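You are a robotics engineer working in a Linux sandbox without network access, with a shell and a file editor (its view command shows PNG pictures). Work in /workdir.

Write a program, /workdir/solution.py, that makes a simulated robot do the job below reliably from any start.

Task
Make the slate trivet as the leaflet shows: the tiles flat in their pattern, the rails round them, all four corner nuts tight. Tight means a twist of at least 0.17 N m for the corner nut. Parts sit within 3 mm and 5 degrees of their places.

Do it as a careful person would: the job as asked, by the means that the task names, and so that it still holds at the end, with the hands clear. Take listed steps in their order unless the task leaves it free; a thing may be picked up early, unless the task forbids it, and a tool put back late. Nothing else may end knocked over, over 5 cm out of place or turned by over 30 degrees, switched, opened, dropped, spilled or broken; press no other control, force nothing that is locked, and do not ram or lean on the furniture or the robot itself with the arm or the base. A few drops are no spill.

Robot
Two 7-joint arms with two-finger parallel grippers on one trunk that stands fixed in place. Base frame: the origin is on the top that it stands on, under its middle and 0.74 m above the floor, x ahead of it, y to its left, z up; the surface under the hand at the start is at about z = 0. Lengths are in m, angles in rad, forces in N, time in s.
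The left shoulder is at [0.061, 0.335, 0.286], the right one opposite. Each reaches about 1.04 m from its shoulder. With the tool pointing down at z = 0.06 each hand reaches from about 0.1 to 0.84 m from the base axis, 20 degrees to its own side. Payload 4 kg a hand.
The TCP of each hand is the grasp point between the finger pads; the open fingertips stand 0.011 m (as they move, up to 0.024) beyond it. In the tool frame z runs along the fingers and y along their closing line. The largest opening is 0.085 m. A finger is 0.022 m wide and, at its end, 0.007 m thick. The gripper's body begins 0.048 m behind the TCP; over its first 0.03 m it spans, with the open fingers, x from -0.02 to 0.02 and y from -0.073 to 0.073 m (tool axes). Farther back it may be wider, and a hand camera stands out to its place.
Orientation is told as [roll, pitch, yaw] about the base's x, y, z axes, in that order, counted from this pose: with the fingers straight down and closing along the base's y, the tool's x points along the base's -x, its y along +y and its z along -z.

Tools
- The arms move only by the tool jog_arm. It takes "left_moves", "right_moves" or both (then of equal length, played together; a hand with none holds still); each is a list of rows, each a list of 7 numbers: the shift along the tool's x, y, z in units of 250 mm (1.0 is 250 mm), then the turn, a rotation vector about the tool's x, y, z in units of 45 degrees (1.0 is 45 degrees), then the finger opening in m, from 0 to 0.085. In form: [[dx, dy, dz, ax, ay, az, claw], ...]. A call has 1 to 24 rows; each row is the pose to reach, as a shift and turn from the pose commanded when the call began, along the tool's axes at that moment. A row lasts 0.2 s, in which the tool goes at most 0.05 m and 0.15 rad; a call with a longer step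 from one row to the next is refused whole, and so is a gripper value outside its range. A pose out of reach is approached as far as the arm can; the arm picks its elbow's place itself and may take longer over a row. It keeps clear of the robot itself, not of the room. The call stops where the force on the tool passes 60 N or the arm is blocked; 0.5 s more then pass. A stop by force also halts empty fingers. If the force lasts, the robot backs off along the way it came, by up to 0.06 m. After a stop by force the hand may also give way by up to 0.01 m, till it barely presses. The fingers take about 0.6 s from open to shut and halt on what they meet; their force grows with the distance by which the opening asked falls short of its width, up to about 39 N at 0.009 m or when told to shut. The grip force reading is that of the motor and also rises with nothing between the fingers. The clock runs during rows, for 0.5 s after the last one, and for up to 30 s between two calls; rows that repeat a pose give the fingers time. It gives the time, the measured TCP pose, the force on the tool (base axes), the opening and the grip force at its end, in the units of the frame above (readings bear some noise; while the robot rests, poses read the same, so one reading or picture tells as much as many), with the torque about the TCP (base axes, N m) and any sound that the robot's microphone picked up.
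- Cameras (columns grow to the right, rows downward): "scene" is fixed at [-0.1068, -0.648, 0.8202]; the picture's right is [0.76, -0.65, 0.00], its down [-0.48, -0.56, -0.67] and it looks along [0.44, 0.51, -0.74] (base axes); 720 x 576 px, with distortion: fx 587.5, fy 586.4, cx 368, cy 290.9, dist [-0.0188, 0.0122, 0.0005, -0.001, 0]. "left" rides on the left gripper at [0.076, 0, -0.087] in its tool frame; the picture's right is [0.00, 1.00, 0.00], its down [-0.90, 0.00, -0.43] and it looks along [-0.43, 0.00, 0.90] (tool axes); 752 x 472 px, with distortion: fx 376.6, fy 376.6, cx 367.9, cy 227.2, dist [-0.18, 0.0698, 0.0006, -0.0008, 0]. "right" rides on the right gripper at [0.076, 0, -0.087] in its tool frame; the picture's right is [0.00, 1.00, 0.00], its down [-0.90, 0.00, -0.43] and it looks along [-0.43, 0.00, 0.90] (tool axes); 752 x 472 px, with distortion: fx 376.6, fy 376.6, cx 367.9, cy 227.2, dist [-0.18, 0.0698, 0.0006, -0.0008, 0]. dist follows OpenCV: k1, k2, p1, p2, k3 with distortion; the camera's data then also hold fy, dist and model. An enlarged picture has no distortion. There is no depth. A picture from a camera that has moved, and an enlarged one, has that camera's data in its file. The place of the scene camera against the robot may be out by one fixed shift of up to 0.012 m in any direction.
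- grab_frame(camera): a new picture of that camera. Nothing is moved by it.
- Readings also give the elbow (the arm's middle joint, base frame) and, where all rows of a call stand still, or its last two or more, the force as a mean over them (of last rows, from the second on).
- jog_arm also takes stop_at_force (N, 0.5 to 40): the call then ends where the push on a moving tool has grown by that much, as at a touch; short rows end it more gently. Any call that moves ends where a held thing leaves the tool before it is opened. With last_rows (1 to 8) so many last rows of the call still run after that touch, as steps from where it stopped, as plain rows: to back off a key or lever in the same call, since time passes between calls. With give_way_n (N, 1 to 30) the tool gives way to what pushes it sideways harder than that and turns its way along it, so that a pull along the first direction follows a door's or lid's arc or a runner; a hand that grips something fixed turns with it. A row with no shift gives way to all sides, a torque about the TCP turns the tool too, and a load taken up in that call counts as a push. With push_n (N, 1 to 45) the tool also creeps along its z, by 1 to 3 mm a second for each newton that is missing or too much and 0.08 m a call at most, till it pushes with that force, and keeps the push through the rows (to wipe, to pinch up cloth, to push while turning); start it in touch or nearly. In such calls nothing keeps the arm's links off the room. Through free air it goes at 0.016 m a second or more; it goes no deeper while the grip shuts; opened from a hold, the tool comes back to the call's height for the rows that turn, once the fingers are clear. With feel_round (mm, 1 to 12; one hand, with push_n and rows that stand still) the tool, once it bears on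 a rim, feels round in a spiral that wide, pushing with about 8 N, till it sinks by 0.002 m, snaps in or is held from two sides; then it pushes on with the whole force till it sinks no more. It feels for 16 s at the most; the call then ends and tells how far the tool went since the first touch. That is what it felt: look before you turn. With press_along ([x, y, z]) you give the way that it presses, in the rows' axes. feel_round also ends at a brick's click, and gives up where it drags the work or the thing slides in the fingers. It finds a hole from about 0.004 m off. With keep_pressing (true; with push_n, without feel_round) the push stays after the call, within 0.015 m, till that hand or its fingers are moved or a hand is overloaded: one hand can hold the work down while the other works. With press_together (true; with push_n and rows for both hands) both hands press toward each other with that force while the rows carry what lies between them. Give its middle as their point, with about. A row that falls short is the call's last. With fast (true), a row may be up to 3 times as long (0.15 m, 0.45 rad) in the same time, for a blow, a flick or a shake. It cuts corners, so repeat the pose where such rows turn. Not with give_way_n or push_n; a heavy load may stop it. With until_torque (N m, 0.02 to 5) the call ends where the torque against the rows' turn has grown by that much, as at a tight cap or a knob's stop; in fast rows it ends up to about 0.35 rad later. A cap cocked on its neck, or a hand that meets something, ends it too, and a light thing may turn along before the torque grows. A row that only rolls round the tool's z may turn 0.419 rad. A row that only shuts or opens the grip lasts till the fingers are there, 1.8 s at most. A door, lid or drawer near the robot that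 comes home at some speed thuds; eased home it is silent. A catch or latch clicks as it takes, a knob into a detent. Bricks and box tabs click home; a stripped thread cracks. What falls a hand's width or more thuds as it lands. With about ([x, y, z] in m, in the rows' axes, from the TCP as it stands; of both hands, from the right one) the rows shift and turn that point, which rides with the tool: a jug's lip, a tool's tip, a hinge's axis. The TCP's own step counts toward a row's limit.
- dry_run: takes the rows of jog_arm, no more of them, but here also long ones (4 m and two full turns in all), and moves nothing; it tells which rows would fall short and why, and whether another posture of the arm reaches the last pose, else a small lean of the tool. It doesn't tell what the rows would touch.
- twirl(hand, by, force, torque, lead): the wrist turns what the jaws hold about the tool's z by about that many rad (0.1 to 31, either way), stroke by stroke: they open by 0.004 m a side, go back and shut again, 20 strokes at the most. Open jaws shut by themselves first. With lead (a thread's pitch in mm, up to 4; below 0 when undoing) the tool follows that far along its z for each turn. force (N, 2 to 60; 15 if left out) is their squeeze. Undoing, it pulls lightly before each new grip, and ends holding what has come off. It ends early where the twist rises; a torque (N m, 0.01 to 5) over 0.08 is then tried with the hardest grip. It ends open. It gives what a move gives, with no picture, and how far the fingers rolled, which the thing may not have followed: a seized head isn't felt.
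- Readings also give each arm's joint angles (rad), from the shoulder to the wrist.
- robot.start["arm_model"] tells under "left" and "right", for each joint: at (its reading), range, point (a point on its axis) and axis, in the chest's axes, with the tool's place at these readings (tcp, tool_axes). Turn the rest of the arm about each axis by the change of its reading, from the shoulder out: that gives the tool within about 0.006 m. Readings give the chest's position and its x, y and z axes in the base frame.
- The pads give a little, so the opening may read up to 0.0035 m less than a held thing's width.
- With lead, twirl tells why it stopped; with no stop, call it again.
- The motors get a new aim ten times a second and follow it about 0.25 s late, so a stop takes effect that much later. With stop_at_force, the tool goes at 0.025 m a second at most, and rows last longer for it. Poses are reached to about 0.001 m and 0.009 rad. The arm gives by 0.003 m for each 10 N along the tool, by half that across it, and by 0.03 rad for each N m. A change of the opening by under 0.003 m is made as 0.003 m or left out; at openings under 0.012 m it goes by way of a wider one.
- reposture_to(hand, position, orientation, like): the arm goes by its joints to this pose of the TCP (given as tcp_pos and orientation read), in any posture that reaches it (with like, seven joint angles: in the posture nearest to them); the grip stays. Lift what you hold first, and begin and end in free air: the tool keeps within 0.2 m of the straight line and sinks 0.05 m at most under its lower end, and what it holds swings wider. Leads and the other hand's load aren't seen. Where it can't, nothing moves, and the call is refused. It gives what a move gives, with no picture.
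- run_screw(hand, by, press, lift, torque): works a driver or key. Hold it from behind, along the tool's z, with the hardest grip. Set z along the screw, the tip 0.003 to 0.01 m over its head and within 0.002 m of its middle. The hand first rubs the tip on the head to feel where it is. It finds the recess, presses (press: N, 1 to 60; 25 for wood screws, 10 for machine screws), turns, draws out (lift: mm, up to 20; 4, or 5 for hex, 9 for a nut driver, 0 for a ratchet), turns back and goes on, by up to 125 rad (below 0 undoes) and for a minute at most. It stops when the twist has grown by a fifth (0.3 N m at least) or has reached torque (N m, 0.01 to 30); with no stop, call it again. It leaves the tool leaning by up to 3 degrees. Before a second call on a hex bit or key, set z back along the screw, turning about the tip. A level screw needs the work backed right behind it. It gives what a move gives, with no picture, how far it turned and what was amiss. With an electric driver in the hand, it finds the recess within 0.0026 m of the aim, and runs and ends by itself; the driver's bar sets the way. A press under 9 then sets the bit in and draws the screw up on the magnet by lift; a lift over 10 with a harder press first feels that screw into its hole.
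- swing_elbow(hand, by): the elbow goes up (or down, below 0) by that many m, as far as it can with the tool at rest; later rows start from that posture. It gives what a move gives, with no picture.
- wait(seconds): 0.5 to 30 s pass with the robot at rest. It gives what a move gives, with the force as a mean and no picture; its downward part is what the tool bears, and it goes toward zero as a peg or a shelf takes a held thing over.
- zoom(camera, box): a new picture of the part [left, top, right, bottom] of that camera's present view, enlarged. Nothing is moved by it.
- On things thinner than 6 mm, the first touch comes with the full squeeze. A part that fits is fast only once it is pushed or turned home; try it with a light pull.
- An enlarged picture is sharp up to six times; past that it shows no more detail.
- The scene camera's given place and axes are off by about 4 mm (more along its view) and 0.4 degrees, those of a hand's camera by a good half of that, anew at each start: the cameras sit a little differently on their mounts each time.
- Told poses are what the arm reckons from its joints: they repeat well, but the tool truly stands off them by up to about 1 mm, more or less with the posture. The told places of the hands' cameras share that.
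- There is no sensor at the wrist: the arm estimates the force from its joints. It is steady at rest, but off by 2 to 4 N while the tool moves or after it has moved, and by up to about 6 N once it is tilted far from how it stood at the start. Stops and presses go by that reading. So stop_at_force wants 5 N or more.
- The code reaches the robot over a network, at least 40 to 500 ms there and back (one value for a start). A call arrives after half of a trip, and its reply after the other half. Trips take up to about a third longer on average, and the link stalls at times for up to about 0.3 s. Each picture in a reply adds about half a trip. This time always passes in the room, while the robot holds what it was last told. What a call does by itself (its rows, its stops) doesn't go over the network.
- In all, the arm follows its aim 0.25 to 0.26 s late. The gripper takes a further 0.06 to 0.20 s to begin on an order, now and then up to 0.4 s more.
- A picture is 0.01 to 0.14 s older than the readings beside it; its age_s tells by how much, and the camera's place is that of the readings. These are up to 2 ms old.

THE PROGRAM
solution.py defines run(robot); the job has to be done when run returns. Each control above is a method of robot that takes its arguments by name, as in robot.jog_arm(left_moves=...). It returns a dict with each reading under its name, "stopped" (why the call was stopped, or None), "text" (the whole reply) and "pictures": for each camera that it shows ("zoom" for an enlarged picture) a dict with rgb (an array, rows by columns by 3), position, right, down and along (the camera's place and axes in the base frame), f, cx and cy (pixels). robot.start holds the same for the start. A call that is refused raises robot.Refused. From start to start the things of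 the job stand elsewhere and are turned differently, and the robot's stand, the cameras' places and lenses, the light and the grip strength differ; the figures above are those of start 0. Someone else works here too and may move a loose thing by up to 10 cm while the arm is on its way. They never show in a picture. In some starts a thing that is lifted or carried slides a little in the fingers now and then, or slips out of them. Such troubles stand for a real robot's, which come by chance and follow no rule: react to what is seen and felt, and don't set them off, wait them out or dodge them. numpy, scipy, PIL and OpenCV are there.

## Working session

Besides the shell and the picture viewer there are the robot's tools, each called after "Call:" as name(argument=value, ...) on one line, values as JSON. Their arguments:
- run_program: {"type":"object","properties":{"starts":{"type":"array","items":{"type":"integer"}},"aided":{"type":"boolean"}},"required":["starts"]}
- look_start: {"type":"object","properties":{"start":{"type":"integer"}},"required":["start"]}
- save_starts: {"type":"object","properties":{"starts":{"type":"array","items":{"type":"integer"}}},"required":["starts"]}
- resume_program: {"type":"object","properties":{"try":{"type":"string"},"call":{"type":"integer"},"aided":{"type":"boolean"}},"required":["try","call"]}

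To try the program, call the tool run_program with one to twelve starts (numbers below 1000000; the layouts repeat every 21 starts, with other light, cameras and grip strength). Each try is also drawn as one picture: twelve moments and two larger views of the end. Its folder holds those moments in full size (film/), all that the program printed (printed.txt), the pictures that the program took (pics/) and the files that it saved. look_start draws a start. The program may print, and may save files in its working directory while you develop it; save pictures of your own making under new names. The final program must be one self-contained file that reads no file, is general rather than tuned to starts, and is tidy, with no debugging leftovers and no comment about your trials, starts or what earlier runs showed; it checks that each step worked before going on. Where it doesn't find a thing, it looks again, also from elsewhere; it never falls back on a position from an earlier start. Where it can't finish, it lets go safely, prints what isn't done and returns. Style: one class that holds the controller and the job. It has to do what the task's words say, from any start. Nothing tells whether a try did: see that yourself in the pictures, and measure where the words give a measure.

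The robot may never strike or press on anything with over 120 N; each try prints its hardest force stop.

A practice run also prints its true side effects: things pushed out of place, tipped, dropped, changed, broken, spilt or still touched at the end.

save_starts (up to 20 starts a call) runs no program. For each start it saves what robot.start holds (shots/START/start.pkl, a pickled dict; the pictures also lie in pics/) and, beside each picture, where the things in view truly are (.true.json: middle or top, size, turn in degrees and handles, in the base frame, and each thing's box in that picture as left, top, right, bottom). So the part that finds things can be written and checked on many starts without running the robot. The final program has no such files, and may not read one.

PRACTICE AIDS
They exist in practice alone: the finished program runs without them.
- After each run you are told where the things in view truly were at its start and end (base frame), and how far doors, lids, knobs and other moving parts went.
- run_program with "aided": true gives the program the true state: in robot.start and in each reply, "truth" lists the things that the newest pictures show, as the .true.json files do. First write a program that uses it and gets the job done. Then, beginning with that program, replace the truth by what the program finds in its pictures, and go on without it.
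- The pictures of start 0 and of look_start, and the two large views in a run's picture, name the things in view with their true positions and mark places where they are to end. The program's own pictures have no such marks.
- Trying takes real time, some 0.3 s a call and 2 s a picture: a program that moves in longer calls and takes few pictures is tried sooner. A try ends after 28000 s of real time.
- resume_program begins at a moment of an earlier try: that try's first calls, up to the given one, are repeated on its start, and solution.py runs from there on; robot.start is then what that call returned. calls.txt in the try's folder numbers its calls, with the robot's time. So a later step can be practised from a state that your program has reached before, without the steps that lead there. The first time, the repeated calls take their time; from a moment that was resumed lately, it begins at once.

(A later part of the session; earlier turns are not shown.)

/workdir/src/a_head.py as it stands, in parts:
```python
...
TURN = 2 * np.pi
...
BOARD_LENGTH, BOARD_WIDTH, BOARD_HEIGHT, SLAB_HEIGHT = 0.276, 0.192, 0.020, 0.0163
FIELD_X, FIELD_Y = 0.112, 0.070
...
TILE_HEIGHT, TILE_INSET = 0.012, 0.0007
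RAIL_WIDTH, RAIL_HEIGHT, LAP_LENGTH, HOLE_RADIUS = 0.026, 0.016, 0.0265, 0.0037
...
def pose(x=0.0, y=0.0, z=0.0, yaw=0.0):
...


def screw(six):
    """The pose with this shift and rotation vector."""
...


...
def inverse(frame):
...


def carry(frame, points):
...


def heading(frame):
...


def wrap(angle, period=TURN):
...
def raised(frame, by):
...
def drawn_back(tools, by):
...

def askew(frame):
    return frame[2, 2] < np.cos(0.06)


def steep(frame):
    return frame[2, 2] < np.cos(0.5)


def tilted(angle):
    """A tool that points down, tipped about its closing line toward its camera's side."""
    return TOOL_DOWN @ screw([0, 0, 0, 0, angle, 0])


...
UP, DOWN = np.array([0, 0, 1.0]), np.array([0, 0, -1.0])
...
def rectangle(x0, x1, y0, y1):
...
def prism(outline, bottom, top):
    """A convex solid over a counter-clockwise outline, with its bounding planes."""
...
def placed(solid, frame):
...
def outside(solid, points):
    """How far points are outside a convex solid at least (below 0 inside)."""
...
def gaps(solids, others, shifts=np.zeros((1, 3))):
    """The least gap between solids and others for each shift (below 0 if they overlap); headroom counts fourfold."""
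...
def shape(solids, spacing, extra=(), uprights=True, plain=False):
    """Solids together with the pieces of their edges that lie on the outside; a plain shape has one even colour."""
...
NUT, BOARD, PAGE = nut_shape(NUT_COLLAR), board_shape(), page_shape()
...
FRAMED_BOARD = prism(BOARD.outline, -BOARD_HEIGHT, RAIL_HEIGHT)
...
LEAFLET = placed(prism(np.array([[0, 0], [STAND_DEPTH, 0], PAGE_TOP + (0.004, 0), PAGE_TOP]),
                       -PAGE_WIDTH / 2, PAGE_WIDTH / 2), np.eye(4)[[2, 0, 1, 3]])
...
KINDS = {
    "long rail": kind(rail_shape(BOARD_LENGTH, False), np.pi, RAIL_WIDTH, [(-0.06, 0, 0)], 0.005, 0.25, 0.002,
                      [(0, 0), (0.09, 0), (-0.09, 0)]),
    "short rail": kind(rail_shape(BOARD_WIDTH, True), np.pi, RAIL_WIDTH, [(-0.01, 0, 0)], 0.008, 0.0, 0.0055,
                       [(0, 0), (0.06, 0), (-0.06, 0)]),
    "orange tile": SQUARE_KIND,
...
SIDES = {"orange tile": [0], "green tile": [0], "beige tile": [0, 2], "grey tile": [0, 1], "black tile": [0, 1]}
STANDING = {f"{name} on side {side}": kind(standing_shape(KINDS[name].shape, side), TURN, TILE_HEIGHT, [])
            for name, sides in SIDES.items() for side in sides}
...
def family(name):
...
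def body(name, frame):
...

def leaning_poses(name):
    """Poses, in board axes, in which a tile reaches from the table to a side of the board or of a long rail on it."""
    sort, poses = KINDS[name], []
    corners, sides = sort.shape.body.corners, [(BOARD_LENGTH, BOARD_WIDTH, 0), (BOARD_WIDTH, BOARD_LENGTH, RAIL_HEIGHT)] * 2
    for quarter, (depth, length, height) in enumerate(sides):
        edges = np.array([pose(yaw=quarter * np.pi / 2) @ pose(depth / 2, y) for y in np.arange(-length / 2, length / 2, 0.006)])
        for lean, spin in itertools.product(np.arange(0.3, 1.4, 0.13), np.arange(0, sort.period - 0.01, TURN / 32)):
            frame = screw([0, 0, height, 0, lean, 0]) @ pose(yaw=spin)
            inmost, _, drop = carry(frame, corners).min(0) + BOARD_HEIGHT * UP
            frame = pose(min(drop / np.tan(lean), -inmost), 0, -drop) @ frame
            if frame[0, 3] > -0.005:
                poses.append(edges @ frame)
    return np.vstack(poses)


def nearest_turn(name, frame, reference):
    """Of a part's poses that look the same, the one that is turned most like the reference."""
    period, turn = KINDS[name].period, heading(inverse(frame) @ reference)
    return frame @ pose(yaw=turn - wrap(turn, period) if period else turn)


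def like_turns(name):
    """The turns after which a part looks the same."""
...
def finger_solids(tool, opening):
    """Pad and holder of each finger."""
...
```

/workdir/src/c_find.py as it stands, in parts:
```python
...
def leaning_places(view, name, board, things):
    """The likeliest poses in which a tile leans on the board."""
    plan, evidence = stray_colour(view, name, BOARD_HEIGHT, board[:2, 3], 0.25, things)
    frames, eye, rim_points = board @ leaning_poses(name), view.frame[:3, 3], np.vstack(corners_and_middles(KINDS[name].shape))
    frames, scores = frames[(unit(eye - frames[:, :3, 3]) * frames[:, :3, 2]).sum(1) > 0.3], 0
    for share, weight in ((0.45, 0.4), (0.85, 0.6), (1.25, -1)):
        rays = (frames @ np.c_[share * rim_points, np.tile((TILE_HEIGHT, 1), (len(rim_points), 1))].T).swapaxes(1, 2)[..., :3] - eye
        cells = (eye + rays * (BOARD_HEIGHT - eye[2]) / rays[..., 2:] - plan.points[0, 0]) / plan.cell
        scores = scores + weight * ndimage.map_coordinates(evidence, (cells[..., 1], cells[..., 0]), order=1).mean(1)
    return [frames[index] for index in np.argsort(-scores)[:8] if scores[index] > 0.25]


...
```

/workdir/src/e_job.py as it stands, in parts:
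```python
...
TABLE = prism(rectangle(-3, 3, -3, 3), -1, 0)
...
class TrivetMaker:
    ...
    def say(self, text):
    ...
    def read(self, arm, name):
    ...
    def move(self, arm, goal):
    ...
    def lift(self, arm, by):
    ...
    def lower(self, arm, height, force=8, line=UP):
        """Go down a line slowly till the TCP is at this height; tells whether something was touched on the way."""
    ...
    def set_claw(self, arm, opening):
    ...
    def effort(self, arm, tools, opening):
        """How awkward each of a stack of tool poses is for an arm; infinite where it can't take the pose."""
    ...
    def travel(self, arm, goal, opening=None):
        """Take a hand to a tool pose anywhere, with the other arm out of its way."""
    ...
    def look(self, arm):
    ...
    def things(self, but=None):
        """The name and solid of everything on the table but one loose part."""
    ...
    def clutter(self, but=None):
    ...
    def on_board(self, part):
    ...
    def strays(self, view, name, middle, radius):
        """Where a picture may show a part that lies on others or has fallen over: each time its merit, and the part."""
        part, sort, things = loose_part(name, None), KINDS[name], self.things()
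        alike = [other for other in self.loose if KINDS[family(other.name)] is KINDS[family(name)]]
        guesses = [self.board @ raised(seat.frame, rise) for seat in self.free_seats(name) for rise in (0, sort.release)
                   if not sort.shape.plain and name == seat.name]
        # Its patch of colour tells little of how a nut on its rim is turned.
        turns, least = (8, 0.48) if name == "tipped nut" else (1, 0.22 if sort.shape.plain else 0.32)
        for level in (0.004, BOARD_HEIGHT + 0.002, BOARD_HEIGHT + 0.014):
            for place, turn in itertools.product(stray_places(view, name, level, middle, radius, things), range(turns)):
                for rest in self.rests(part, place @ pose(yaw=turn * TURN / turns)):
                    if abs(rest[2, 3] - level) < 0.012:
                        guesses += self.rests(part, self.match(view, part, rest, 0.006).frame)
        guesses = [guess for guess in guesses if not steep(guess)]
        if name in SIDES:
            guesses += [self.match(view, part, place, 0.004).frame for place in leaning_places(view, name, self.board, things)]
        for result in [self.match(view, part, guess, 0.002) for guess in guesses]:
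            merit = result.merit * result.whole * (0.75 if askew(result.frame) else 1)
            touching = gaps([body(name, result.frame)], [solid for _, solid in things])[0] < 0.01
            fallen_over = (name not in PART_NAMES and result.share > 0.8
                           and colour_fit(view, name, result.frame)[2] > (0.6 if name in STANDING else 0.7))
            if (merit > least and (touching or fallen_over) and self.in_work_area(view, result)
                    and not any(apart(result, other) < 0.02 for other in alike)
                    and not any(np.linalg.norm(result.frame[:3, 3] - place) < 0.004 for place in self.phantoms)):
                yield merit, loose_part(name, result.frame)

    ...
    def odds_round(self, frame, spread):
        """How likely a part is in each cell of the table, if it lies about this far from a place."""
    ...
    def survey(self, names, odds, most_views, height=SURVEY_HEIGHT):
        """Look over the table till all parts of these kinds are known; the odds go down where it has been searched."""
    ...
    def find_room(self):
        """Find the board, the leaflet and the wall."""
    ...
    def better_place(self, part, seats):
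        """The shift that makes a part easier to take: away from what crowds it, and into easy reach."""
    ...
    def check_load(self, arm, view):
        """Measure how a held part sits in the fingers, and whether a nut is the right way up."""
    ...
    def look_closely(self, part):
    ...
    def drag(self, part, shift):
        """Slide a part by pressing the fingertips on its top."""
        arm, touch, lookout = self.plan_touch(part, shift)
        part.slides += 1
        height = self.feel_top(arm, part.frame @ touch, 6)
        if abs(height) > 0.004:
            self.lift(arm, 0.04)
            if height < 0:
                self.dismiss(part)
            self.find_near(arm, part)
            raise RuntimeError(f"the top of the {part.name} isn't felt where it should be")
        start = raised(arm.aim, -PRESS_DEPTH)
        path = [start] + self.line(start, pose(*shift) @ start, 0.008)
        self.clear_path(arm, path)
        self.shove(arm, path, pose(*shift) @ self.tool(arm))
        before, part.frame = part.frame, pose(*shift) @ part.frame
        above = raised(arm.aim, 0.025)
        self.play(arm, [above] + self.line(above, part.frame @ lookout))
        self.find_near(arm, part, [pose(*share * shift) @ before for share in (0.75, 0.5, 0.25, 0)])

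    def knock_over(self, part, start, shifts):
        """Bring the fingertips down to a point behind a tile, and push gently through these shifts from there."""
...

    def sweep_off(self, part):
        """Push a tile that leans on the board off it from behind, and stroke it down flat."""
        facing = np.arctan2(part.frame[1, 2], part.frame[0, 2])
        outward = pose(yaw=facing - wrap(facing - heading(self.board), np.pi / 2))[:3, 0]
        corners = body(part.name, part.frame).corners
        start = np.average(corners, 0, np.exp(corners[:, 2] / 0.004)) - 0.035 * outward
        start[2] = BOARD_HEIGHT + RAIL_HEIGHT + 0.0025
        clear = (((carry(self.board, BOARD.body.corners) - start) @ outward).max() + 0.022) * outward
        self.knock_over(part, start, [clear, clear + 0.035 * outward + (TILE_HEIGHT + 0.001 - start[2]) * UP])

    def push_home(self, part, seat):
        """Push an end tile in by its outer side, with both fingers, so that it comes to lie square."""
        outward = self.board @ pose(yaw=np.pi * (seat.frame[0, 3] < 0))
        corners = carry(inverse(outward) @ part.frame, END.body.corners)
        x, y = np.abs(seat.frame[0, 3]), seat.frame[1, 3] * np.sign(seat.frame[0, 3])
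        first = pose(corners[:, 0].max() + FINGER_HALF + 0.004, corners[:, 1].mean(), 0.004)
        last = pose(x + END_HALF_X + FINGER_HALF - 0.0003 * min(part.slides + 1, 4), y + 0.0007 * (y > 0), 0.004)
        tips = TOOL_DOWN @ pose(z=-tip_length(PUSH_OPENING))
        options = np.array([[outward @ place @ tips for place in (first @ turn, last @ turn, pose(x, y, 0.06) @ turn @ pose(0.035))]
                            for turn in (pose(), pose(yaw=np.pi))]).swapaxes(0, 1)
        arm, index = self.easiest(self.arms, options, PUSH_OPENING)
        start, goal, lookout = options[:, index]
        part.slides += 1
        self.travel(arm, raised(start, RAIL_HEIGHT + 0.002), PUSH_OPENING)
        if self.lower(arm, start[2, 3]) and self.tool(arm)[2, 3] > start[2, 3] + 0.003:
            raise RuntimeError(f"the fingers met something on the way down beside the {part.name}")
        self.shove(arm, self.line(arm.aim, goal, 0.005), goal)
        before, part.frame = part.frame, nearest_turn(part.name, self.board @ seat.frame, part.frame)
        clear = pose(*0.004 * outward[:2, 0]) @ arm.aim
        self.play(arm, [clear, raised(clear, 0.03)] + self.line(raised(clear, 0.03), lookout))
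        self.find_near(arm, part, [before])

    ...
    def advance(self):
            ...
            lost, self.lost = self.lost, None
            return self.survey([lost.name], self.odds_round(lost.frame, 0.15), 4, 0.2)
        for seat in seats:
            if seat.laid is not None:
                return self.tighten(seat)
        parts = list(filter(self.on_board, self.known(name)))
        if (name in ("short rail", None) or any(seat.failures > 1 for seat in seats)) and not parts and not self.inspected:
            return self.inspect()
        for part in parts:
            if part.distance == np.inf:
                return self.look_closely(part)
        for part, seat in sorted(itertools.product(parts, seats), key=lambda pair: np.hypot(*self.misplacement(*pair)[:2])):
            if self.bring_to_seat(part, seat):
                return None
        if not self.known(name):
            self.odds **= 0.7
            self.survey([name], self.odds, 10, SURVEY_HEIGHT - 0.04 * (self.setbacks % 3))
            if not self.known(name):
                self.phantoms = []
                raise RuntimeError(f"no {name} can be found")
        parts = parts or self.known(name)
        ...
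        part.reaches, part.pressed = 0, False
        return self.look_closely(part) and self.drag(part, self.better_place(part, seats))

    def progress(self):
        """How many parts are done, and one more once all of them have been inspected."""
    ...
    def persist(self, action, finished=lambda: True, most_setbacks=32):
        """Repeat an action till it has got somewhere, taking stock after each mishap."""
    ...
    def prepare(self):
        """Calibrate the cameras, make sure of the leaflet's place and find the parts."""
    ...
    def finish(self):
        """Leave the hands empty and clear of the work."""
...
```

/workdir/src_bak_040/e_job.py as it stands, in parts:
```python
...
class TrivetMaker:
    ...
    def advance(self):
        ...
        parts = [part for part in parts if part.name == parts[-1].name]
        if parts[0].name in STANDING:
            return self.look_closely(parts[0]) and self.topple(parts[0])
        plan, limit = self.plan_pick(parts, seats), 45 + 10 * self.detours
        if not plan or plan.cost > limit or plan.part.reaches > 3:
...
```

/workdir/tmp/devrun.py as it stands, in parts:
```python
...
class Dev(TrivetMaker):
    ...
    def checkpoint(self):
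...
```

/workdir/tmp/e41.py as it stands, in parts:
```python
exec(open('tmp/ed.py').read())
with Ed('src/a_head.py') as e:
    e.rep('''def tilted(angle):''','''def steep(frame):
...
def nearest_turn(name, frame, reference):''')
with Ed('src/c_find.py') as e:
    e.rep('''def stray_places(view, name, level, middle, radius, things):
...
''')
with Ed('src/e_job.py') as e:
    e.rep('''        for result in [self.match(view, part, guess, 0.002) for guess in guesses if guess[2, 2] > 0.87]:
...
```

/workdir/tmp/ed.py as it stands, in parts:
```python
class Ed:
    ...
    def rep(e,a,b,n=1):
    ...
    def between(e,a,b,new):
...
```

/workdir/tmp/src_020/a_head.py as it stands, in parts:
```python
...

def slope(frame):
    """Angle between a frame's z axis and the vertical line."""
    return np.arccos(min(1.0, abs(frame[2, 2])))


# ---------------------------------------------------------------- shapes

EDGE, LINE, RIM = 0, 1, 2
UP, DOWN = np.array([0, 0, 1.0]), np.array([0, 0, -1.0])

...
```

View /workdir/tmp/a.png

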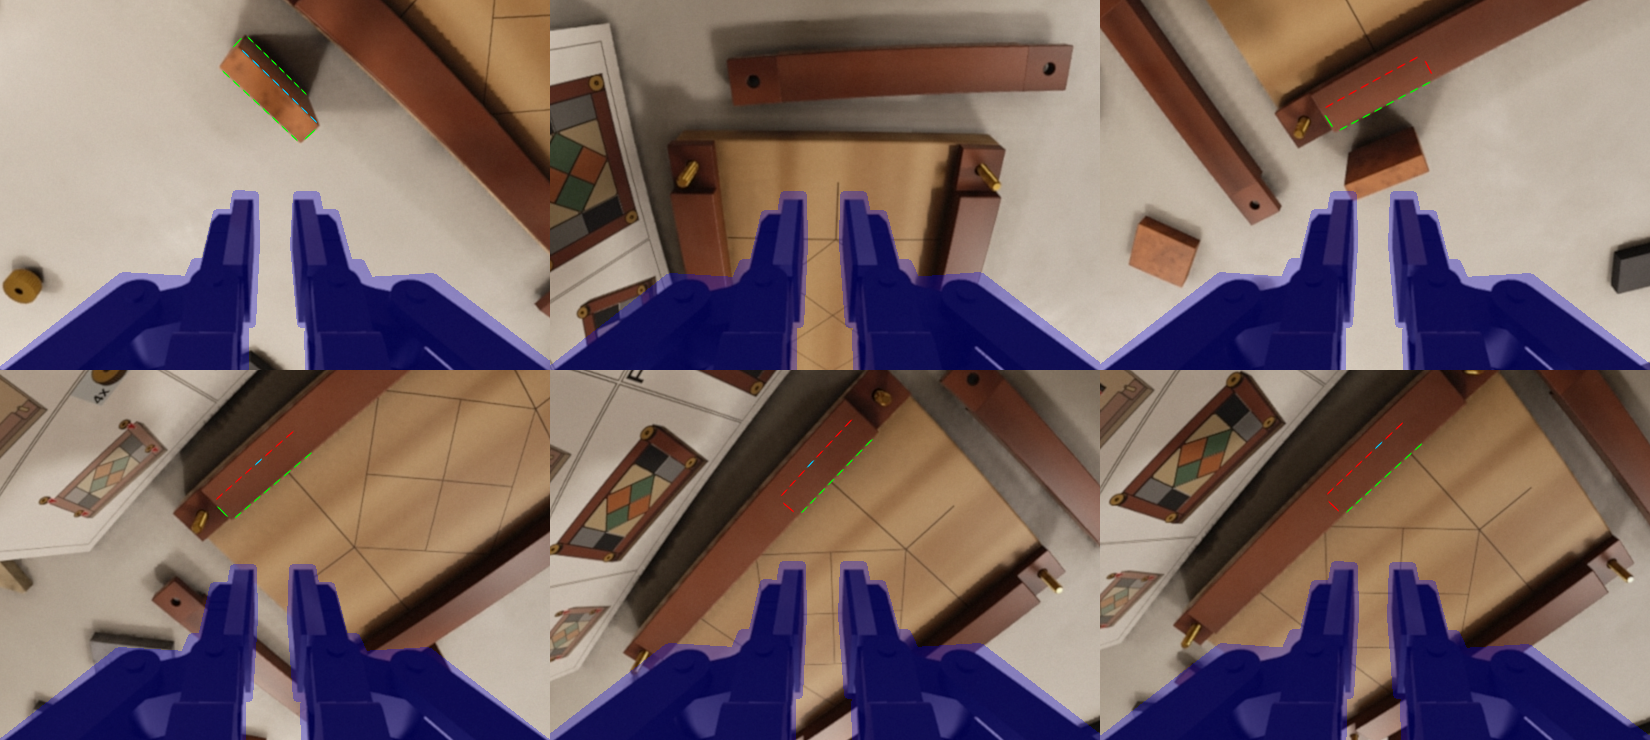

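```bash
cd /workdir && export OMP_NUM_THREADS=1 OPENBLAS_NUM_THREADS=1; grep -l STOOD runs/03[5689]*/printed.txt runs/03[0-4]*/printed.txt 2>/dev/null; cat > tmp/e42.py <<'EOF'
exec(open('tmp/ed.py').read())
with Ed('src/e_job.py') as e:
    e.rep('''        turns, least = (8, 0.48) if name == "tipped nut" else (1, 0.22 if sort.shape.plain else 0.32)
''','''        turns = 8 if name == "tipped nut" else 1
        least = 0.48 if name == "tipped nut" or name in STANDING else 0.22 if sort.shape.plain else 0.32
''')
    e.between('''    def sweep_off(self, part):''','''    def push_home(self, part, seat):''','''    def leans_on_board(self, part):
        return (part.name in SIDES and part.frame[2, 2] < np.cos(0.25) and part.frame[2, 3] < 0.045
                and gaps([body(part.name, part.frame)], [placed(FRAMED_BOARD, self.board)])[0] < 0.005
                and np.abs(body(part.name, part.frame).corners[:, 2].min()) < 0.006)

    def sweep_off(self, part):
        """Push a tile that leans on the board off it from behind, and stroke it down flat."""
        facing, corners = np.arctan2(part.frame[1, 2], part.frame[0, 2]), body(part.name, part.frame).corners
        peak = np.average(corners, 0, np.exp(corners[:, 2] / 0.004))
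        lane = pose(*peak[:2], 0, facing - wrap(facing - heading(self.board), np.pi / 2)) @ pose(-0.035)
        length, outward = carry(inverse(lane) @ self.board, BOARD.body.corners)[:, 0].max() + 0.022, lane[:3, 0]
        swept = placed(prism(rectangle(-0.02, length, -0.02, 0.02), -1, 1), lane)
        level = 0.0025 + max(solid.corners[:, 2].max() for _, solid in self.things(part) if gaps([swept], [solid])[0] < 0)
        self.knock_over(part, lane[:3, 3] + level * UP,
                        [length * outward, (length + 0.035) * outward + (TILE_HEIGHT + 0.001 - level) * UP])

''')
    e.rep('''        for part in parts:
            if part.name in STANDING:
                return self.look_closely(part) and self.topple(part)
            if part.name in SIDES and steep(part.frame):
                return self.look_closely(part) and self.sweep_off(part)
''','''        if parts[0].name in STANDING:
            return self.look_closely(parts[0]) and self.topple(parts[0])
''')
    e.rep('''        return self.look_closely(part) and self.drag(part, self.better_place(part, seats))
''','''        if not self.look_closely(part):
            return None
        return self.sweep_off(part) if self.leans_on_board(part) else self.drag(part, self.better_place(part, seats))
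''')
EOF
python tmp/e42.py
cat > tmp/devlean.py <<'EOF'
exec(open('/workdir/tmp/devrun.py').read().split("def run(robot)")[0])


class Lean(Dev):
    busy, site, count_drops = None, None, 0

    def known(self, name):
        parts = super().known(name)
        if self.site is not None and family(name) == self.busy:
            parts = [p for p in parts if np.linalg.norm(p.frame[:2, 3] - self.site) < 0.11]
        return parts

    def wanted(self, name):
        return 1 if self.site is not None and family(name) == self.busy else super().wanted(name)

    def deliver(self, arm, due):
        name = arm.load.name
        if not name.endswith("tile") or not due:
            return super().deliver(arm, due)
        if self.site is not None:
            self.say(f"RECOVERED {name}")
            self.site = None
            self.rounds += 1
            return
        self.travel(arm, raised(arm.aim, 0.06))
        self.check_load(arm, self.look(arm))
        frames = leaning_poses(name)
        lean = np.arccos(frames[:, 2, 2])
        low = self.dice.uniform(0.5, 0.95)
        frames = frames[(lean > low) & (lean < low + 0.3) & (frames[:, 0, 3] ** 2 / 0.1 ** 2 + frames[:, 1, 3] ** 2 / 0.07 ** 2 < 3.2)]
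        frames = self.board @ self.dice.permutation(frames)[:1500]
        frames = frames[outside(placed(LEAFLET, self.leaflet), frames[:, :3, 3]) > 0.14]
        ways = like_turns(name) @ arm.load.grip
        tools = (raised(frames, 0.0015)[:, None] @ ways).reshape(-1, 4, 4)
        costs = self.effort(arm, np.stack([tools, raised(tools, 0.06)]), 0.06).max(0)
        for k in np.flatnonzero(costs < costs.min() + 15):
            frame = frames[k // len(ways)]
            if (gaps(finger_solids(tools[k], KINDS[name].width + 0.01), self.clutter() + [TABLE])[0] > 0.0005
                    and gaps([body(name, frame)], [body(p.name, p.frame) for p in self.loose])[0] > 0.01):
                break
        else:
            raise RuntimeError("no site")
        arm.load.grip = ways[k % len(ways)]
        self.travel(arm, raised(tools[k], 0.06))
        self.move(arm, raised(tools[k], 0.015))
        self.lower(arm, tools[k][2, 3], 6)
        arm.load = None
        self.set_claw(arm, KINDS[name].width + 0.012)
        self.move(arm, drawn_back(arm.aim, 0.04))
        self.lift(arm, 0.04)
        self.lost, self.site = Item(name=name, frame=frame), frame[:2, 3]
        self.say("PLACED " + self.describe(self.lost))

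    def describe(self, part):
        return f"{part.name} {(inverse(self.board) @ part.frame)[:3, 3].round(3)} lean {np.degrees(np.arccos(min(1, part.frame[2, 2]))):.0f}"

    def sweep_off(self, part):
        self.say("SWEEP " + self.describe(part))
        return super().sweep_off(part)

    def topple(self, part):
        self.say("TOPPLE " + self.describe(part))
        return super().topple(part)

    def pick(self, plan):
        self.say("pick " + self.describe(plan.part))
        return super().pick(plan)

    def drag(self, part, shift):
        self.say(f"drag {self.describe(part)} by {shift.round(3)}")
        return super().drag(part, shift)

    def advance(self):
        self.steps_taken += 1
        if self.steps_taken > 16:
            self.setbacks = 99
            raise RuntimeError("too many steps")
        if self.site is not None and not self.lost and not self.known(self.busy) and not any(arm.load for arm in self.arms):
            self.checkpoint()
            self.say("SEARCH")
            self.steps_taken += 5
            return self.survey([self.busy], self.odds_round(pose(*self.site), 0.15), 3)
        return super().advance()

    def work(self):
        self.find_room()
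        self.prepare()
        while (reached := self.progress()) < 2:
            self.steps_taken = 0
            self.persist(self.advance, lambda: self.progress() > reached, 9)
        self.rounds = 0
        for self.busy in ("grey tile", "beige tile", "orange tile", "black tile"):
            for seat in self.seats:
                seat.done = seat.name != self.busy
            for _ in range(2):
                self.steps_taken, goal = 0, self.rounds
                try:
                    self.persist(self.advance, lambda: self.rounds > goal, 5)
                except RuntimeError as e:
                    self.say(f"FAILED {e}")
                    self.site = None
                    break
            with suppress(RuntimeError):
                self.finish()
        self.say("END")


def run(robot):
    Lean(robot).work()
EOF
./build.sh tmp/devlean.py
```

```text
2569 solution.py
```

Call:
run_program(starts=[124,118])

```text
start 124: the program ran to its end; ended at 792 s after 363 calls; force stops 0; side effects: none; picture: runs/042_start124/film.png
truly, at the start (base frame, m): trivet board middle [0.421, 0.105, 0.025], turned -90.0 degrees; long rail middle [0.224, 0.126, 0.008], turned -86.0 degrees; short rail middle [0.425, 0.286, 0.008], turned -1.0 degrees; long rail middle [0.292, 0.112, 0.008], turned -91.0 degrees; short rail middle [0.515, -0.393, 0.008], turned -25.0 degrees; orange square tile middle [0.446, 0.47, 0.006], turned -13.0 degrees; orange square tile middle [0.27, -0.157, 0.006], turned -3.0 degrees; green square tile middle [0.353, -0.109, 0.006], turned -68.0 degrees; green square tile middle [0.279, 0.349, 0.006], turned -2.0 degrees; beige corner tile middle [0.361, 0.381, 0.006], turned 79.0 degrees; beige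 corner tile middle [0.416, -0.259, 0.006], turned 28.0 degrees; beige corner tile middle [0.48, -0.159, 0.006], turned 168.0 degrees; beige corner tile middle [0.475, 0.575, 0.006], turned 18.0 degrees; black end tile middle [0.186, -0.148, 0.006], turned 101.0 degrees; grey end tile middle [0.16, 0.311, 0.006], turned -98.0 degrees; grey end tile middle [0.589, 0.463, 0.006], turned 30.0 degrees
truly, at the end (base frame, m): trivet board middle [0.421, 0.105, 0.025], turned -90.0 degrees; long rail middle [0.339, 0.105, 0.028], turned -90.0 degrees; short rail middle [0.425, 0.286, 0.008], turned -1.0 degrees; long rail middle [0.505, 0.104, 0.028], turned -90.0 degrees; short rail middle [0.515, -0.393, 0.008], turned -25.0 degrees; orange square tile middle [0.173, 0.002, 0.006], turned 99.0 degrees; orange square tile middle [0.27, -0.157, 0.006], turned -3.0 degrees; green square tile middle [0.353, -0.109, 0.006], turned -68.0 degrees; green square tile middle [0.279, 0.349, 0.006], turned -2.0 degrees; beige corner tile middle [0.361, 0.381, 0.006], turned 79.0 degrees; beige corner tile middle [0.416, -0.259, 0.006], turned 28.0 degrees; beige corner tile middle [0.226, -0.046, 0.006], turned 62.0 degrees; beige corner tile middle [0.475, 0.575, 0.006], turned 18.0 degrees; black end tile middle [0.252, 0.089, 0.006], turned 42.0 degrees; grey end tile middle [0.16, 0.311, 0.006], turned -98.0 degrees; grey end tile middle [0.382, -0.051, 0.018], turned -115.0 degrees
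] long rail laid, 1.0 mm and 0.2 degrees off
  194.8 s  [83] pick grey tile [ 0.362 -0.166 -0.018] lean 0
  222.8 s  [97] PLACED grey tile [-0.066  0.105  0.006] lean 47
  237.2 s  [103] drag grey tile [-0.06   0.127 -0.02 ] lean 0 by [-0.016 -0.008  0.   ]
  248.5 s  [110] pick grey tile [-0.067  0.145 -0.02 ] lean 0
  259.6 s  [115] RECOVERED grey tile
  261.4 s  [117] no site
  282.9 s  [128] PLACED grey tile [-0.135  0.042  0.003] lean 39
  293.0 s  [132] pick grey tile [-0.151  0.039 -0.007] lean 24
  302.8 s  [136] SWEEP grey tile [-0.152  0.039 -0.008] lean 24
  325.6 s  [144] pick grey tile [-0.152  0.039 -0.007] lean 25
  335.2 s  [148] SWEEP grey tile [-0.151  0.039 -0.008] lean 25
  362.4 s  [158] SWEEP grey tile [-0.152  0.039 -0.008] lean 25
  384.6 s  [166] pick grey tile [-0.153  0.039 -0.008] lean 24
  393.4 s  [170] SWEEP grey tile [-0.153  0.039 -0.008] lean 26
  421.0 s  [180] SWEEP grey tile [-0.153  0.039 -0.01 ] lean 23
  444.5 s  [188] too many steps
  444.5 s  [188] FAILED too much has gone wrong with this step
  451.4 s  [191] pick beige tile [-0.257 -0.07  -0.023] lean 0
  463.4 s  [198] no site
  467.7 s  [201] no site
  471.7 s  [204] no site
  488.8 s  [213] PLACED beige tile [-0.066  0.105  0.009] lean 40
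  499.6 s  [217] pick beige tile [-0.061  0.127  0.003] lean 45
  503.9 s  [219] pick beige tile [-0.059  0.124 -0.004] lean 42
  513.6 s  [224] RECOVERED beige tile
  525.9 s  [232] PLACED beige tile [-0.     0.098  0.014] lean 55
  536.1 s  [236] pick beige tile [ 0.001  0.116 -0.003] lean 46
  540.9 s  [238] pick beige tile [ 0.     0.117 -0.004] lean 46
  551.6 s  [243] RECOVERED beige tile
  568.9 s  [253] pick orange tile [ 0.368 -0.02  -0.018] lean 0
  595.1 s  [266] PLACED orange tile [0.136 0.078 0.003] lean 55
  605.2 s  [270] pick orange tile [ 0.143  0.076 -0.001] lean 61
  615.7 s  [275] RECOVERED orange tile
  631.7 s  [283] PLACED orange tile [-0.072  0.115 -0.005] lean 40
  640.9 s  [287] pick orange tile [-0.071  0.115 -0.002] lean 29
  650.9 s  [292] RECOVERED orange tile
  669.0 s  [302] pick black tile [-0.255  0.235 -0.022] lean 0
  685.6 s  [310] no site
  701.1 s  [319] PLACED black tile [-0.     0.111  0.004] lean 40
  717.1 s  [325] pick black tile [-0.002  0.116  0.001] lean 36
  726.5 s  [330] RECOVERED black tile
  738.5 s  [338] PLACED black tile [-0.012  0.109  0.005] lean 40
  762.6 s  [347] pick black tile [ 0.05   0.156 -0.02 ] lean 0
  773.9 s  [352] RECOVERED black tile
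  791.5 s  [363] END

start 118: the program ran to its end; ended at 673 s after 362 calls; force stops 0; side effects: none; picture: runs/042_start118/film.png
truly, at the start (base frame, m): trivet board middle [0.454, -0.126, 0.025], turned -53.0 degrees; long rail middle [0.267, -0.309, 0.008], turned -21.0 degrees; short rail middle [0.296, 0.014, 0.008], turned 50.0 degrees; long rail middle [0.366, -0.261, 0.008], turned -45.0 degrees; short rail middle [0.641, -0.217, 0.008], turned 45.0 degrees; orange square tile middle [0.066, -0.073, 0.006], turned -43.0 degrees; orange square tile middle [0.393, -0.435, 0.006], turned -142.0 degrees; green square tile middle [0.6, -0.367, 0.006], turned -69.0 degrees; green square tile middle [0.205, 0.032, 0.006], turned -158.0 degrees; beige corner tile middle [0.326, 0.166, 0.006], turned -10.0 degrees; beige corner tile middle [0.687, -0.541, 0.006], turned -77.0 degrees; beige corner tile middle [0.663, -0.424, 0.006], turned -54.0 degrees; beige corner tile middle [0.214, 0.277, 0.006], turned -40.0 degrees; black end tile middle [0.721, -0.246, 0.006], turned -123.0 degrees; grey end tile middle [0.18, -0.095, 0.006], turned 32.0 degrees; grey end tile middle [0.065, 0.228, 0.006], turned -48.0 degrees
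truly, at the end (base frame, m): trivet board middle [0.453, -0.127, 0.025], turned -54.0 degrees; long rail middle [0.521, -0.079, 0.028], turned -54.0 degrees; short rail middle [0.294, 0.017, 0.008], turned 51.0 degrees; long rail middle [0.385, -0.176, 0.028], turned -54.0 degrees; short rail middle [0.647, -0.222, 0.008], turned 52.0 degrees; orange square tile middle [0.066, -0.073, 0.006], turned -43.0 degrees; orange square tile middle [0.386, -0.305, 0.006], turned 145.0 degrees; green square tile middle [0.6, -0.367, 0.006], turned -69.0 degrees; green square tile middle [0.205, 0.032, 0.006], turned -158.0 degrees; beige corner tile middle [0.326, 0.166, 0.006], turned -10.0 degrees; beige corner tile middle [0.687, -0.541, 0.006], turned -77.0 degrees; beige corner tile middle [0.51, -0.467, 0.006], turned -110.0 degrees; beige corner tile middle [0.214, 0.277, 0.006], turned -40.0 degrees; black end tile middle [0.713, -0.318, 0.006], turned -14.0 degrees; grey end tile middle [0.499, -0.331, 0.006], turned 124.0 degrees; grey end tile middle [0.065, 0.228, 0.006], turned -48.0 degrees
  [65] pick long rail [-0.034  0.26  -0.02 ] lean 0
  162.4 s  [87] long rail laid, 1.4 mm and 0.0 degrees off
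  162.4 s  [87] pick grey tile [ 0.19   0.201 -0.02 ] lean 0
  183.2 s  [100] PLACED grey tile [-0.133  0.012  0.004] lean 40
  191.6 s  [104] pick grey tile [-0.145  0.012 -0.004] lean 27
  199.7 s  [109] RECOVERED grey tile
  211.0 s  [117] PLACED grey tile [-0.143  0.06  -0.003] lean 32
  223.5 s  [123] SWEEP grey tile [-0.155  0.061 -0.012] lean 32
  242.3 s  [133] drag grey tile [-0.159  0.061 -0.02 ] lean 0 by [ 0.016 -0.016  0.   ]
  249.3 s  [138] pick grey tile [-0.183  0.058 -0.02 ] lean 0
  257.3 s  [143] RECOVERED grey tile
  271.0 s  [154] pick beige tile [-0.355  0.021 -0.02 ] lean 0
  293.6 s  [169] PLACED beige tile [0.136 0.    0.003] lean 47
  306.2 s  [175] SWEEP beige tile [ 0.155 -0.001 -0.011] lean 38
  328.2 s  [185] drag beige tile [ 0.177  0.005 -0.02 ] lean 0 by [0.056 0.064 0.   ]
  338.1 s  [191] pick beige tile [ 0.193 -0.078 -0.02 ] lean 0
  347.1 s  [196] RECOVERED beige tile
  363.4 s  [204] PLACED beige tile [ 0.136 -0.018  0.003] lean 47
  388.0 s  [211] pick beige tile [ 0.15  -0.013 -0.008] lean 39
  400.5 s  [217] the right hand was stopped: stopped in row 1 (right hand): the held thing left the tool; the commanded pose is now the measured one
  404.4 s  [220] pick beige tile [ 0.15  -0.012 -0.007] lean 39
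  411.2 s  [223] the beige tile isn't where it was
  426.5 s  [230] SWEEP beige tile [ 0.156 -0.041 -0.013] lean 33
  443.9 s  [238] drag beige tile [ 0.168 -0.04  -0.02 ] lean 0 by [0.016 0.04  0.   ]
  453.0 s  [243] pick beige tile [ 0.189 -0.076 -0.02 ] lean 0
  461.2 s  [249] RECOVERED beige tile
  474.7 s  [257] pick orange tile [-0.211  0.235 -0.02 ] lean 0
  495.7 s  [270] PLACED orange tile [-0.137  0.03   0.001] lean 62
  505.4 s  [274] pick orange tile [-0.143  0.031 -0.007] lean 40
  514.5 s  [279] RECOVERED orange tile
  533.0 s  [289] PLACED orange tile [0.134 0.    0.008] lean 62
  549.4 s  [293] pick orange tile [ 0.158  0.006 -0.01 ] lean 25
  557.8 s  [298] RECOVERED orange tile
  580.7 s  [310] pick black tile [-0.256 -0.141 -0.021] lean 0
  599.2 s  [323] PLACED black tile [-0.133 -0.024  0.005] lean 47
  609.9 s  [327] pick black tile [-0.153 -0.023 -0.007] lean 23
  617.2 s  [332] RECOVERED black tile
  642.1 s  [343] PLACED black tile [ 0.133 -0.012  0.005] lean 47
  651.5 s  [347] pick black tile [ 0.146 -0.012 -0.007] lean 29
  659.1 s  [352] RECOVERED black tile
  673.0 s  [362] END
```

```bash
cd /workdir && export OMP_NUM_THREADS=1 OPENBLAS_NUM_THREADS=1; python tmp/rp.py 42_124 129 153 | cut -c1-230; python tmp/crops.py 42_124 129 160 "(150,60,600,400)" 0.8
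```

```text
129 285.6 jog_ l 7  [349.3 -150.3 199.9 | -0.17 0.00 121.41] op 0.0853 gf 0 F [-0.9  0.  -0.7] Tz -0.05  
130 285.6 grab l 0  [349.3 -150.3 199.9 | -0.17 0.00 121.41] op 0.0853 gf 0 F [-0.9  0.  -0.7] Tz -0.05  ['160_left.png']
131 293.0 jog_ l 7  [390.6 -18.1 89.1 | -0.00 -0.23 76.49] op 0.0139 gf 0 F [-1.9  0.1 -0.7] Tz -0.01  
132 293.0 grab l 0  [390.6 -18.1 89.1 | -0.00 -0.23 76.49] op 0.0139 gf 0 F [-1.9  0.1 -0.7] Tz -0.01  ['163_left.png']
133 297.7 jog_ l 11  [366.4 -78.5 106.6 | -21.08 1.78 150.52] op 0.0708 gf 0 F [-1.8 -0.5  0.9] Tz -0.13  
134 297.7 grab l 0  [366.4 -78.5 106.6 | -21.08 1.78 150.52] op 0.0708 gf 0 F [-1.8 -0.5  0.9] Tz -0.13  ['165_left.png']
135 302.8 jog_ l 7  [349.0 -61.1 88.8 | 0.11 0.17 -164.73] op 0.0139 gf 0 F [-1.4  0.1 -0.5] Tz -0.12  
136 302.8 grab l 0  [349.0 -61.1 88.8 | 0.11 0.17 -164.73] op 0.0139 gf 0 F [-1.4  0.1 -0.5] Tz -0.12  ['167_left.png']
137 306.2 jog_ l 5  [363.0 12.9 103.7 | 0.11 -0.11 -134.30] op 0.0139 gf 0 F [-2.4 -2.5 -0.6] Tz -0.02  
138 308.8 jog_ l 8 {'stop_at_force': 8} [362.8 12.1 63.7 | 0.00 0.00 -134.53] op 0.0139 gf 0 F [-1.  -0.1  0.3] Tz 0.08  
139 314.4 jog_ l 23 {'stop_at_force': 8} [362.1 -90.0 37.1 | 0.00 0.00 -134.53] op 0.0139 gf 0 F [-1.4  1.2  0.6] Tz 0.02  
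140 315.8 jog_ l 2  [362.2 -90.0 87.5 | 0.06 0.00 -134.53] op 0.0139 gf 0 F [-0.8 -0.1 -1. ] Tz -0.17  
141 318.2 jog_ l 6  [342.1 6.3 200.1 | -0.17 -0.17 -97.00] op 0.0853 gf 0 F [-1.3 -1.7 -1.3] Tz -0.09  
142 318.2 grab l 0  [342.1 6.3 200.1 | -0.17 -0.17 -97.00] op 0.0853 gf 0 F [-1.3 -1.7 -1.3] Tz -0.09  ['174_left.png']
143 325.6 jog_ l 4  [369.4 -83.0 88.6 | 0.11 0.29 -112.01] op 0.0139 gf 0 F [-0.8  0.5 -0.3] Tz 0.05  
144 325.6 grab l 0  [369.4 -83.0 88.6 | 0.11 0.29 -112.01] op 0.0139 gf 0 F [-0.8  0.5 -0.3] Tz 0.05  ['177_left.png']
145 330.8 jog_ l 14  [364.3 -80.3 106.8 | -22.12 2.41 150.52] op 0.0713 gf 0 F [-1.2 -1.   1.3] Tz -0.13  
146 330.8 grab l 0  [364.3 -80.3 106.8 | -22.12 2.41 150.52] op 0.0713 gf 0 F [-1.2 -1.   1.3] Tz -0.13  ['179_left.png']
147 335.2 jog_ l 4  [357.5 -27.3 88.8 | 0.00 -0.06 135.50] op 0.0139 gf 0 F [-1.  -0.8 -0.9] Tz -0.16  
148 335.2 grab l 0  [357.5 -27.3 88.8 | 0.00 -0.06 135.50] op 0.0139 gf 0 F [-1.  -0.8 -0.9] Tz -0.16  ['181_left.png']
149 338.2 jog_ l 3  [362.3 12.3 104.7 | -0.29 0.23 120.49] op 0.0139 gf 0 F [-1.9 -1.  -0.3] Tz -0.16  
150 341.0 jog_ l 9 {'stop_at_force': 8} [362.3 11.8 64.4 | -0.17 0.00 120.61] op 0.0139 gf 0 F [-0.5 -1.1  1.1] Tz 0.26  
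151 346.6 jog_ l 23 {'stop_at_force': 8} [361.7 -90.4 37.8 | -0.17 0.00 120.61] op 0.0139 gf 0 F [-1.7  1.7  1.5] Tz -0.09  
152 348.1 jog_ l 2  [361.3 -89.6 87.8 | -0.17 0.11 120.61] op 0.0139 gf 0 F [-2.2  0.4 -0.4] Tz -0.17  
153 350.4 jog_ l 4  [378.7 -130.8 200.4 | -0.11 0.00 124.90] op 0.0847 gf 0 F [-2.  -0.8 -1.2] Tz 0.06  
```

View /workdir/tmp/a.png

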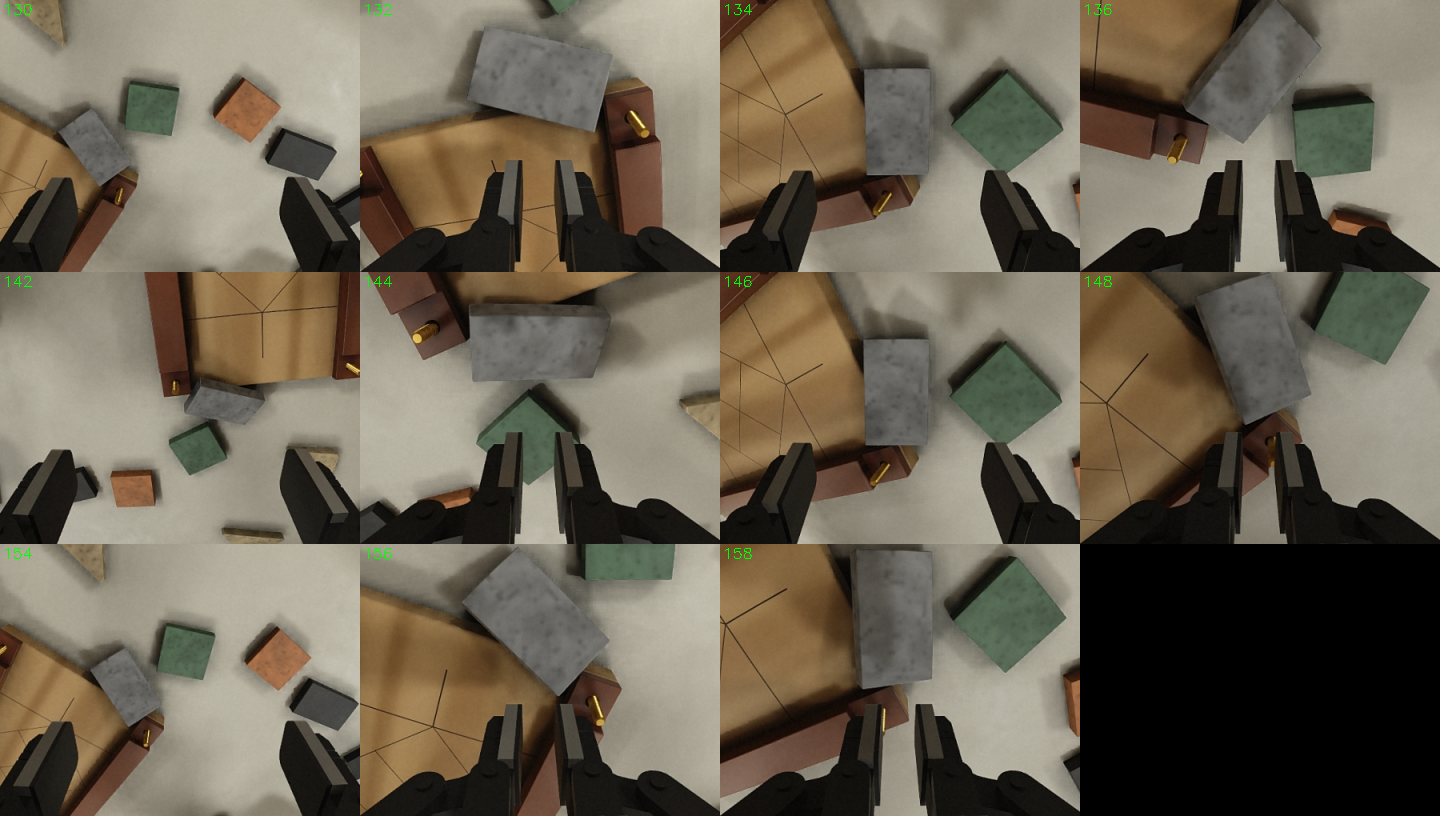

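```bash
cd /workdir && export OMP_NUM_THREADS=1 OPENBLAS_NUM_THREADS=1; cat > tmp/e43.py <<'EOF'
exec(open('tmp/ed.py').read())
with Ed('src/a_head.py') as e:
    e.between('''def steep(frame):''','''def tilted(angle):''','''def slope(frame):
    return np.arccos(min(1.0, frame[2, 2]))


def askew(frame):
    return slope(frame) > 0.06


''')
    e.rep('''def askew(frame):
    return frame[2, 2] < np.cos(0.06)


''','')
    e.between('''def leaning_poses(name):''','''def nearest_turn(name, frame, reference):''','''def leaning_poses(name):
    """Poses, in board axes, in which a tile leans on an end of the board or on either side of a long rail."""
    sort, poses = KINDS[name], []
    ledges = [(pose(BOARD_LENGTH / 2), BOARD_WIDTH, BOARD_HEIGHT),
              (pose(0, BOARD_WIDTH / 2, RAIL_HEIGHT, np.pi / 2), BOARD_LENGTH, BOARD_HEIGHT + RAIL_HEIGHT),
              (pose(0, -FIELD_Y, RAIL_HEIGHT, np.pi / 2), 2 * FIELD_X, RAIL_HEIGHT)]
    for ledge, length, height in ledges:
        places = np.array([pose(yaw=turn) @ ledge @ pose(y=y) for turn in (0, np.pi) for y in np.arange(-length, length, 0.012) / 2])
        for lean, spin in itertools.product(np.arange(0.3, 1.4, 0.13), np.arange(0, sort.period - 0.01, TURN / 32)):
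            frame = screw([0, 0, 0, 0, lean, 0]) @ pose(yaw=spin)
            inmost, _, drop = carry(frame, sort.shape.body.corners).min(0) + height * UP
            frame = pose(min(drop / np.tan(lean), -inmost), 0, -drop) @ frame
            if frame[0, 3] > -0.005:
                poses.append(places @ frame)
    return np.vstack(poses)


''')
with Ed('src/c_find.py') as e:
    e.rep('in which a tile leans on the board."""','in which a tile leans on the board or on a long rail."""')
with Ed('src/e_job.py') as e:
    e.rep("if not steep(guess)]","if slope(guess) < 0.515]")
    e.between('''    def leans_on_board(self, part):''','''    def push_home(self, part, seat):''','''    def leans_on_board(self, part):
        return (part.name in SIDES and slope(part.frame) > 0.25 and not self.on_board(part)
                and gaps([body(part.name, part.frame)], [placed(FRAMED_BOARD, self.board)])[0] < 0.005)

    def sweep_off(self, part):
        """Push a tile that leans on the board off it from behind, and stroke it down flat."""
        facing = np.arctan2(part.frame[1, 2], part.frame[0, 2])
        lane = pose(*part.frame[:2, 3], 0, facing - wrap(facing - heading(self.board), np.pi / 2))
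        lane = lane @ pose(body(part.name, inverse(lane) @ part.frame).corners[:, 0].min() - 0.026, self.dice.normal() * 0.005)
        length, outward = carry(inverse(lane) @ self.board, BOARD.body.corners)[:, 0].max() + 0.022, lane[:3, 0]
        swept = placed(prism(rectangle(-0.018, length, -0.018, 0.018), -1, 1), lane)
        level = 0.0025 + max(solid.corners[:, 2].max() for _, solid in self.things(part) if gaps([swept], [solid])[0] < 0)
        self.knock_over(part, lane[:3, 3] + level * UP,
                        [length * outward, (length + 0.035) * outward + (TILE_HEIGHT + 0.001 - level) * UP])

''')
    e.rep('''        if abs(height) > 0.004:
            self.lift(arm, 0.04)''','''        if not -0.004 < height < 0.004 + 0.018 * slope(part.frame):
            self.lift(arm, 0.04)''')
with Ed('tmp/devlean.py') as e:
    e.rep('''        frames = self.board @ self.dice.permutation(frames)[:1500]
''','''        if self.rounds % 2 == 0:
            frames = leaning_poses(name)
            frames = frames[(np.abs(frames[:, 1, 3]) < 0.076) & (np.abs(frames[:, 0, 3]) < 0.1) & (lean > 0.5)]
        frames = self.board @ self.dice.permutation(frames)[:1500]
''')
    e.rep("> 0.14]","> 0.09]")
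    e.rep('''for self.busy in ("grey tile", "beige tile", "orange tile", "black tile"):''','''for self.busy in ("grey tile", "beige tile", "orange tile", "black tile", "green tile"):''')
EOF
python tmp/e43.py; grep -n "steep" src/*.py; python tmp/t16.py | cut -c1-170 | awk 'NR==1||/None/'; ./build.sh tmp/devlean.py
```

```text
[14420, 14420, 50744, 24332, 24332]
442_left d0.31 8 0.2s 0.5s ('[472.0 193.0 30.1 | 17.19 0.00 -90.00]', 17) | None
444_left d0.35 8 0.2s 0.6s ('[476.2 205.0 31.4 | 12.34 12.06 -133.69]', 17) | None
446_left d0.30 8 0.2s 0.6s ('[472.0 199.0 30.1 | 17.19 0.00 -90.00]', 17) | None
490_left d0.34 8 0.2s 0.6s ('[465.6 181.0 27.9 | 3.45 16.85 -168.24]', 17) | None
537_left d0.35 8 0.2s 0.5s ('[475.2 205.0 31.1 | 16.88 -3.31 -79.24]', 17) | None
732_left d0.33 8 0.2s 0.8s ('[475.2 205.0 31.1 | 16.88 -3.31 -79.24]', 17) | None
832_left d0.38 0 0.2s 0.2s [] | None
905_righ d0.41 8 0.2s 0.5s ('[366.8 191.0 31.1 | 16.88 -3.31 100.76]', 17) | None
907_righ d0.21 8 0.2s 0.5s ('[472.0 193.0 30.1 | 17.19 0.00 -90.00]', 17) | None
909_righ d0.37 8 0.2s 0.6s ('[476.2 193.0 31.4 | 12.34 12.06 -133.69]', 17) | None
920_left d0.26 8 0.2s 0.5s ('[472.0 193.0 30.1 | 17.19 0.00 -90.00]', 17) | None
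954_righ d0.39 8 0.2s 0.6s ('[469.7 205.0 29.4 | 6.75 -15.84 -23.44]', 17) | None
980_left d0.37 8 0.2s 0.5s ('[465.6 205.0 27.9 | 3.45 -16.85 -11.76]', 17) | None
1042_lef d0.36 8 0.2s 0.5s ('[477.3 199.0 31.8 | 14.42 9.45 -122.55]', 17) | None
1249_rig d0.34 8 0.2s 0.7s ('[469.7 181.0 29.4 | 6.75 15.84 -156.56]', 17) | None
2573 solution.py
```

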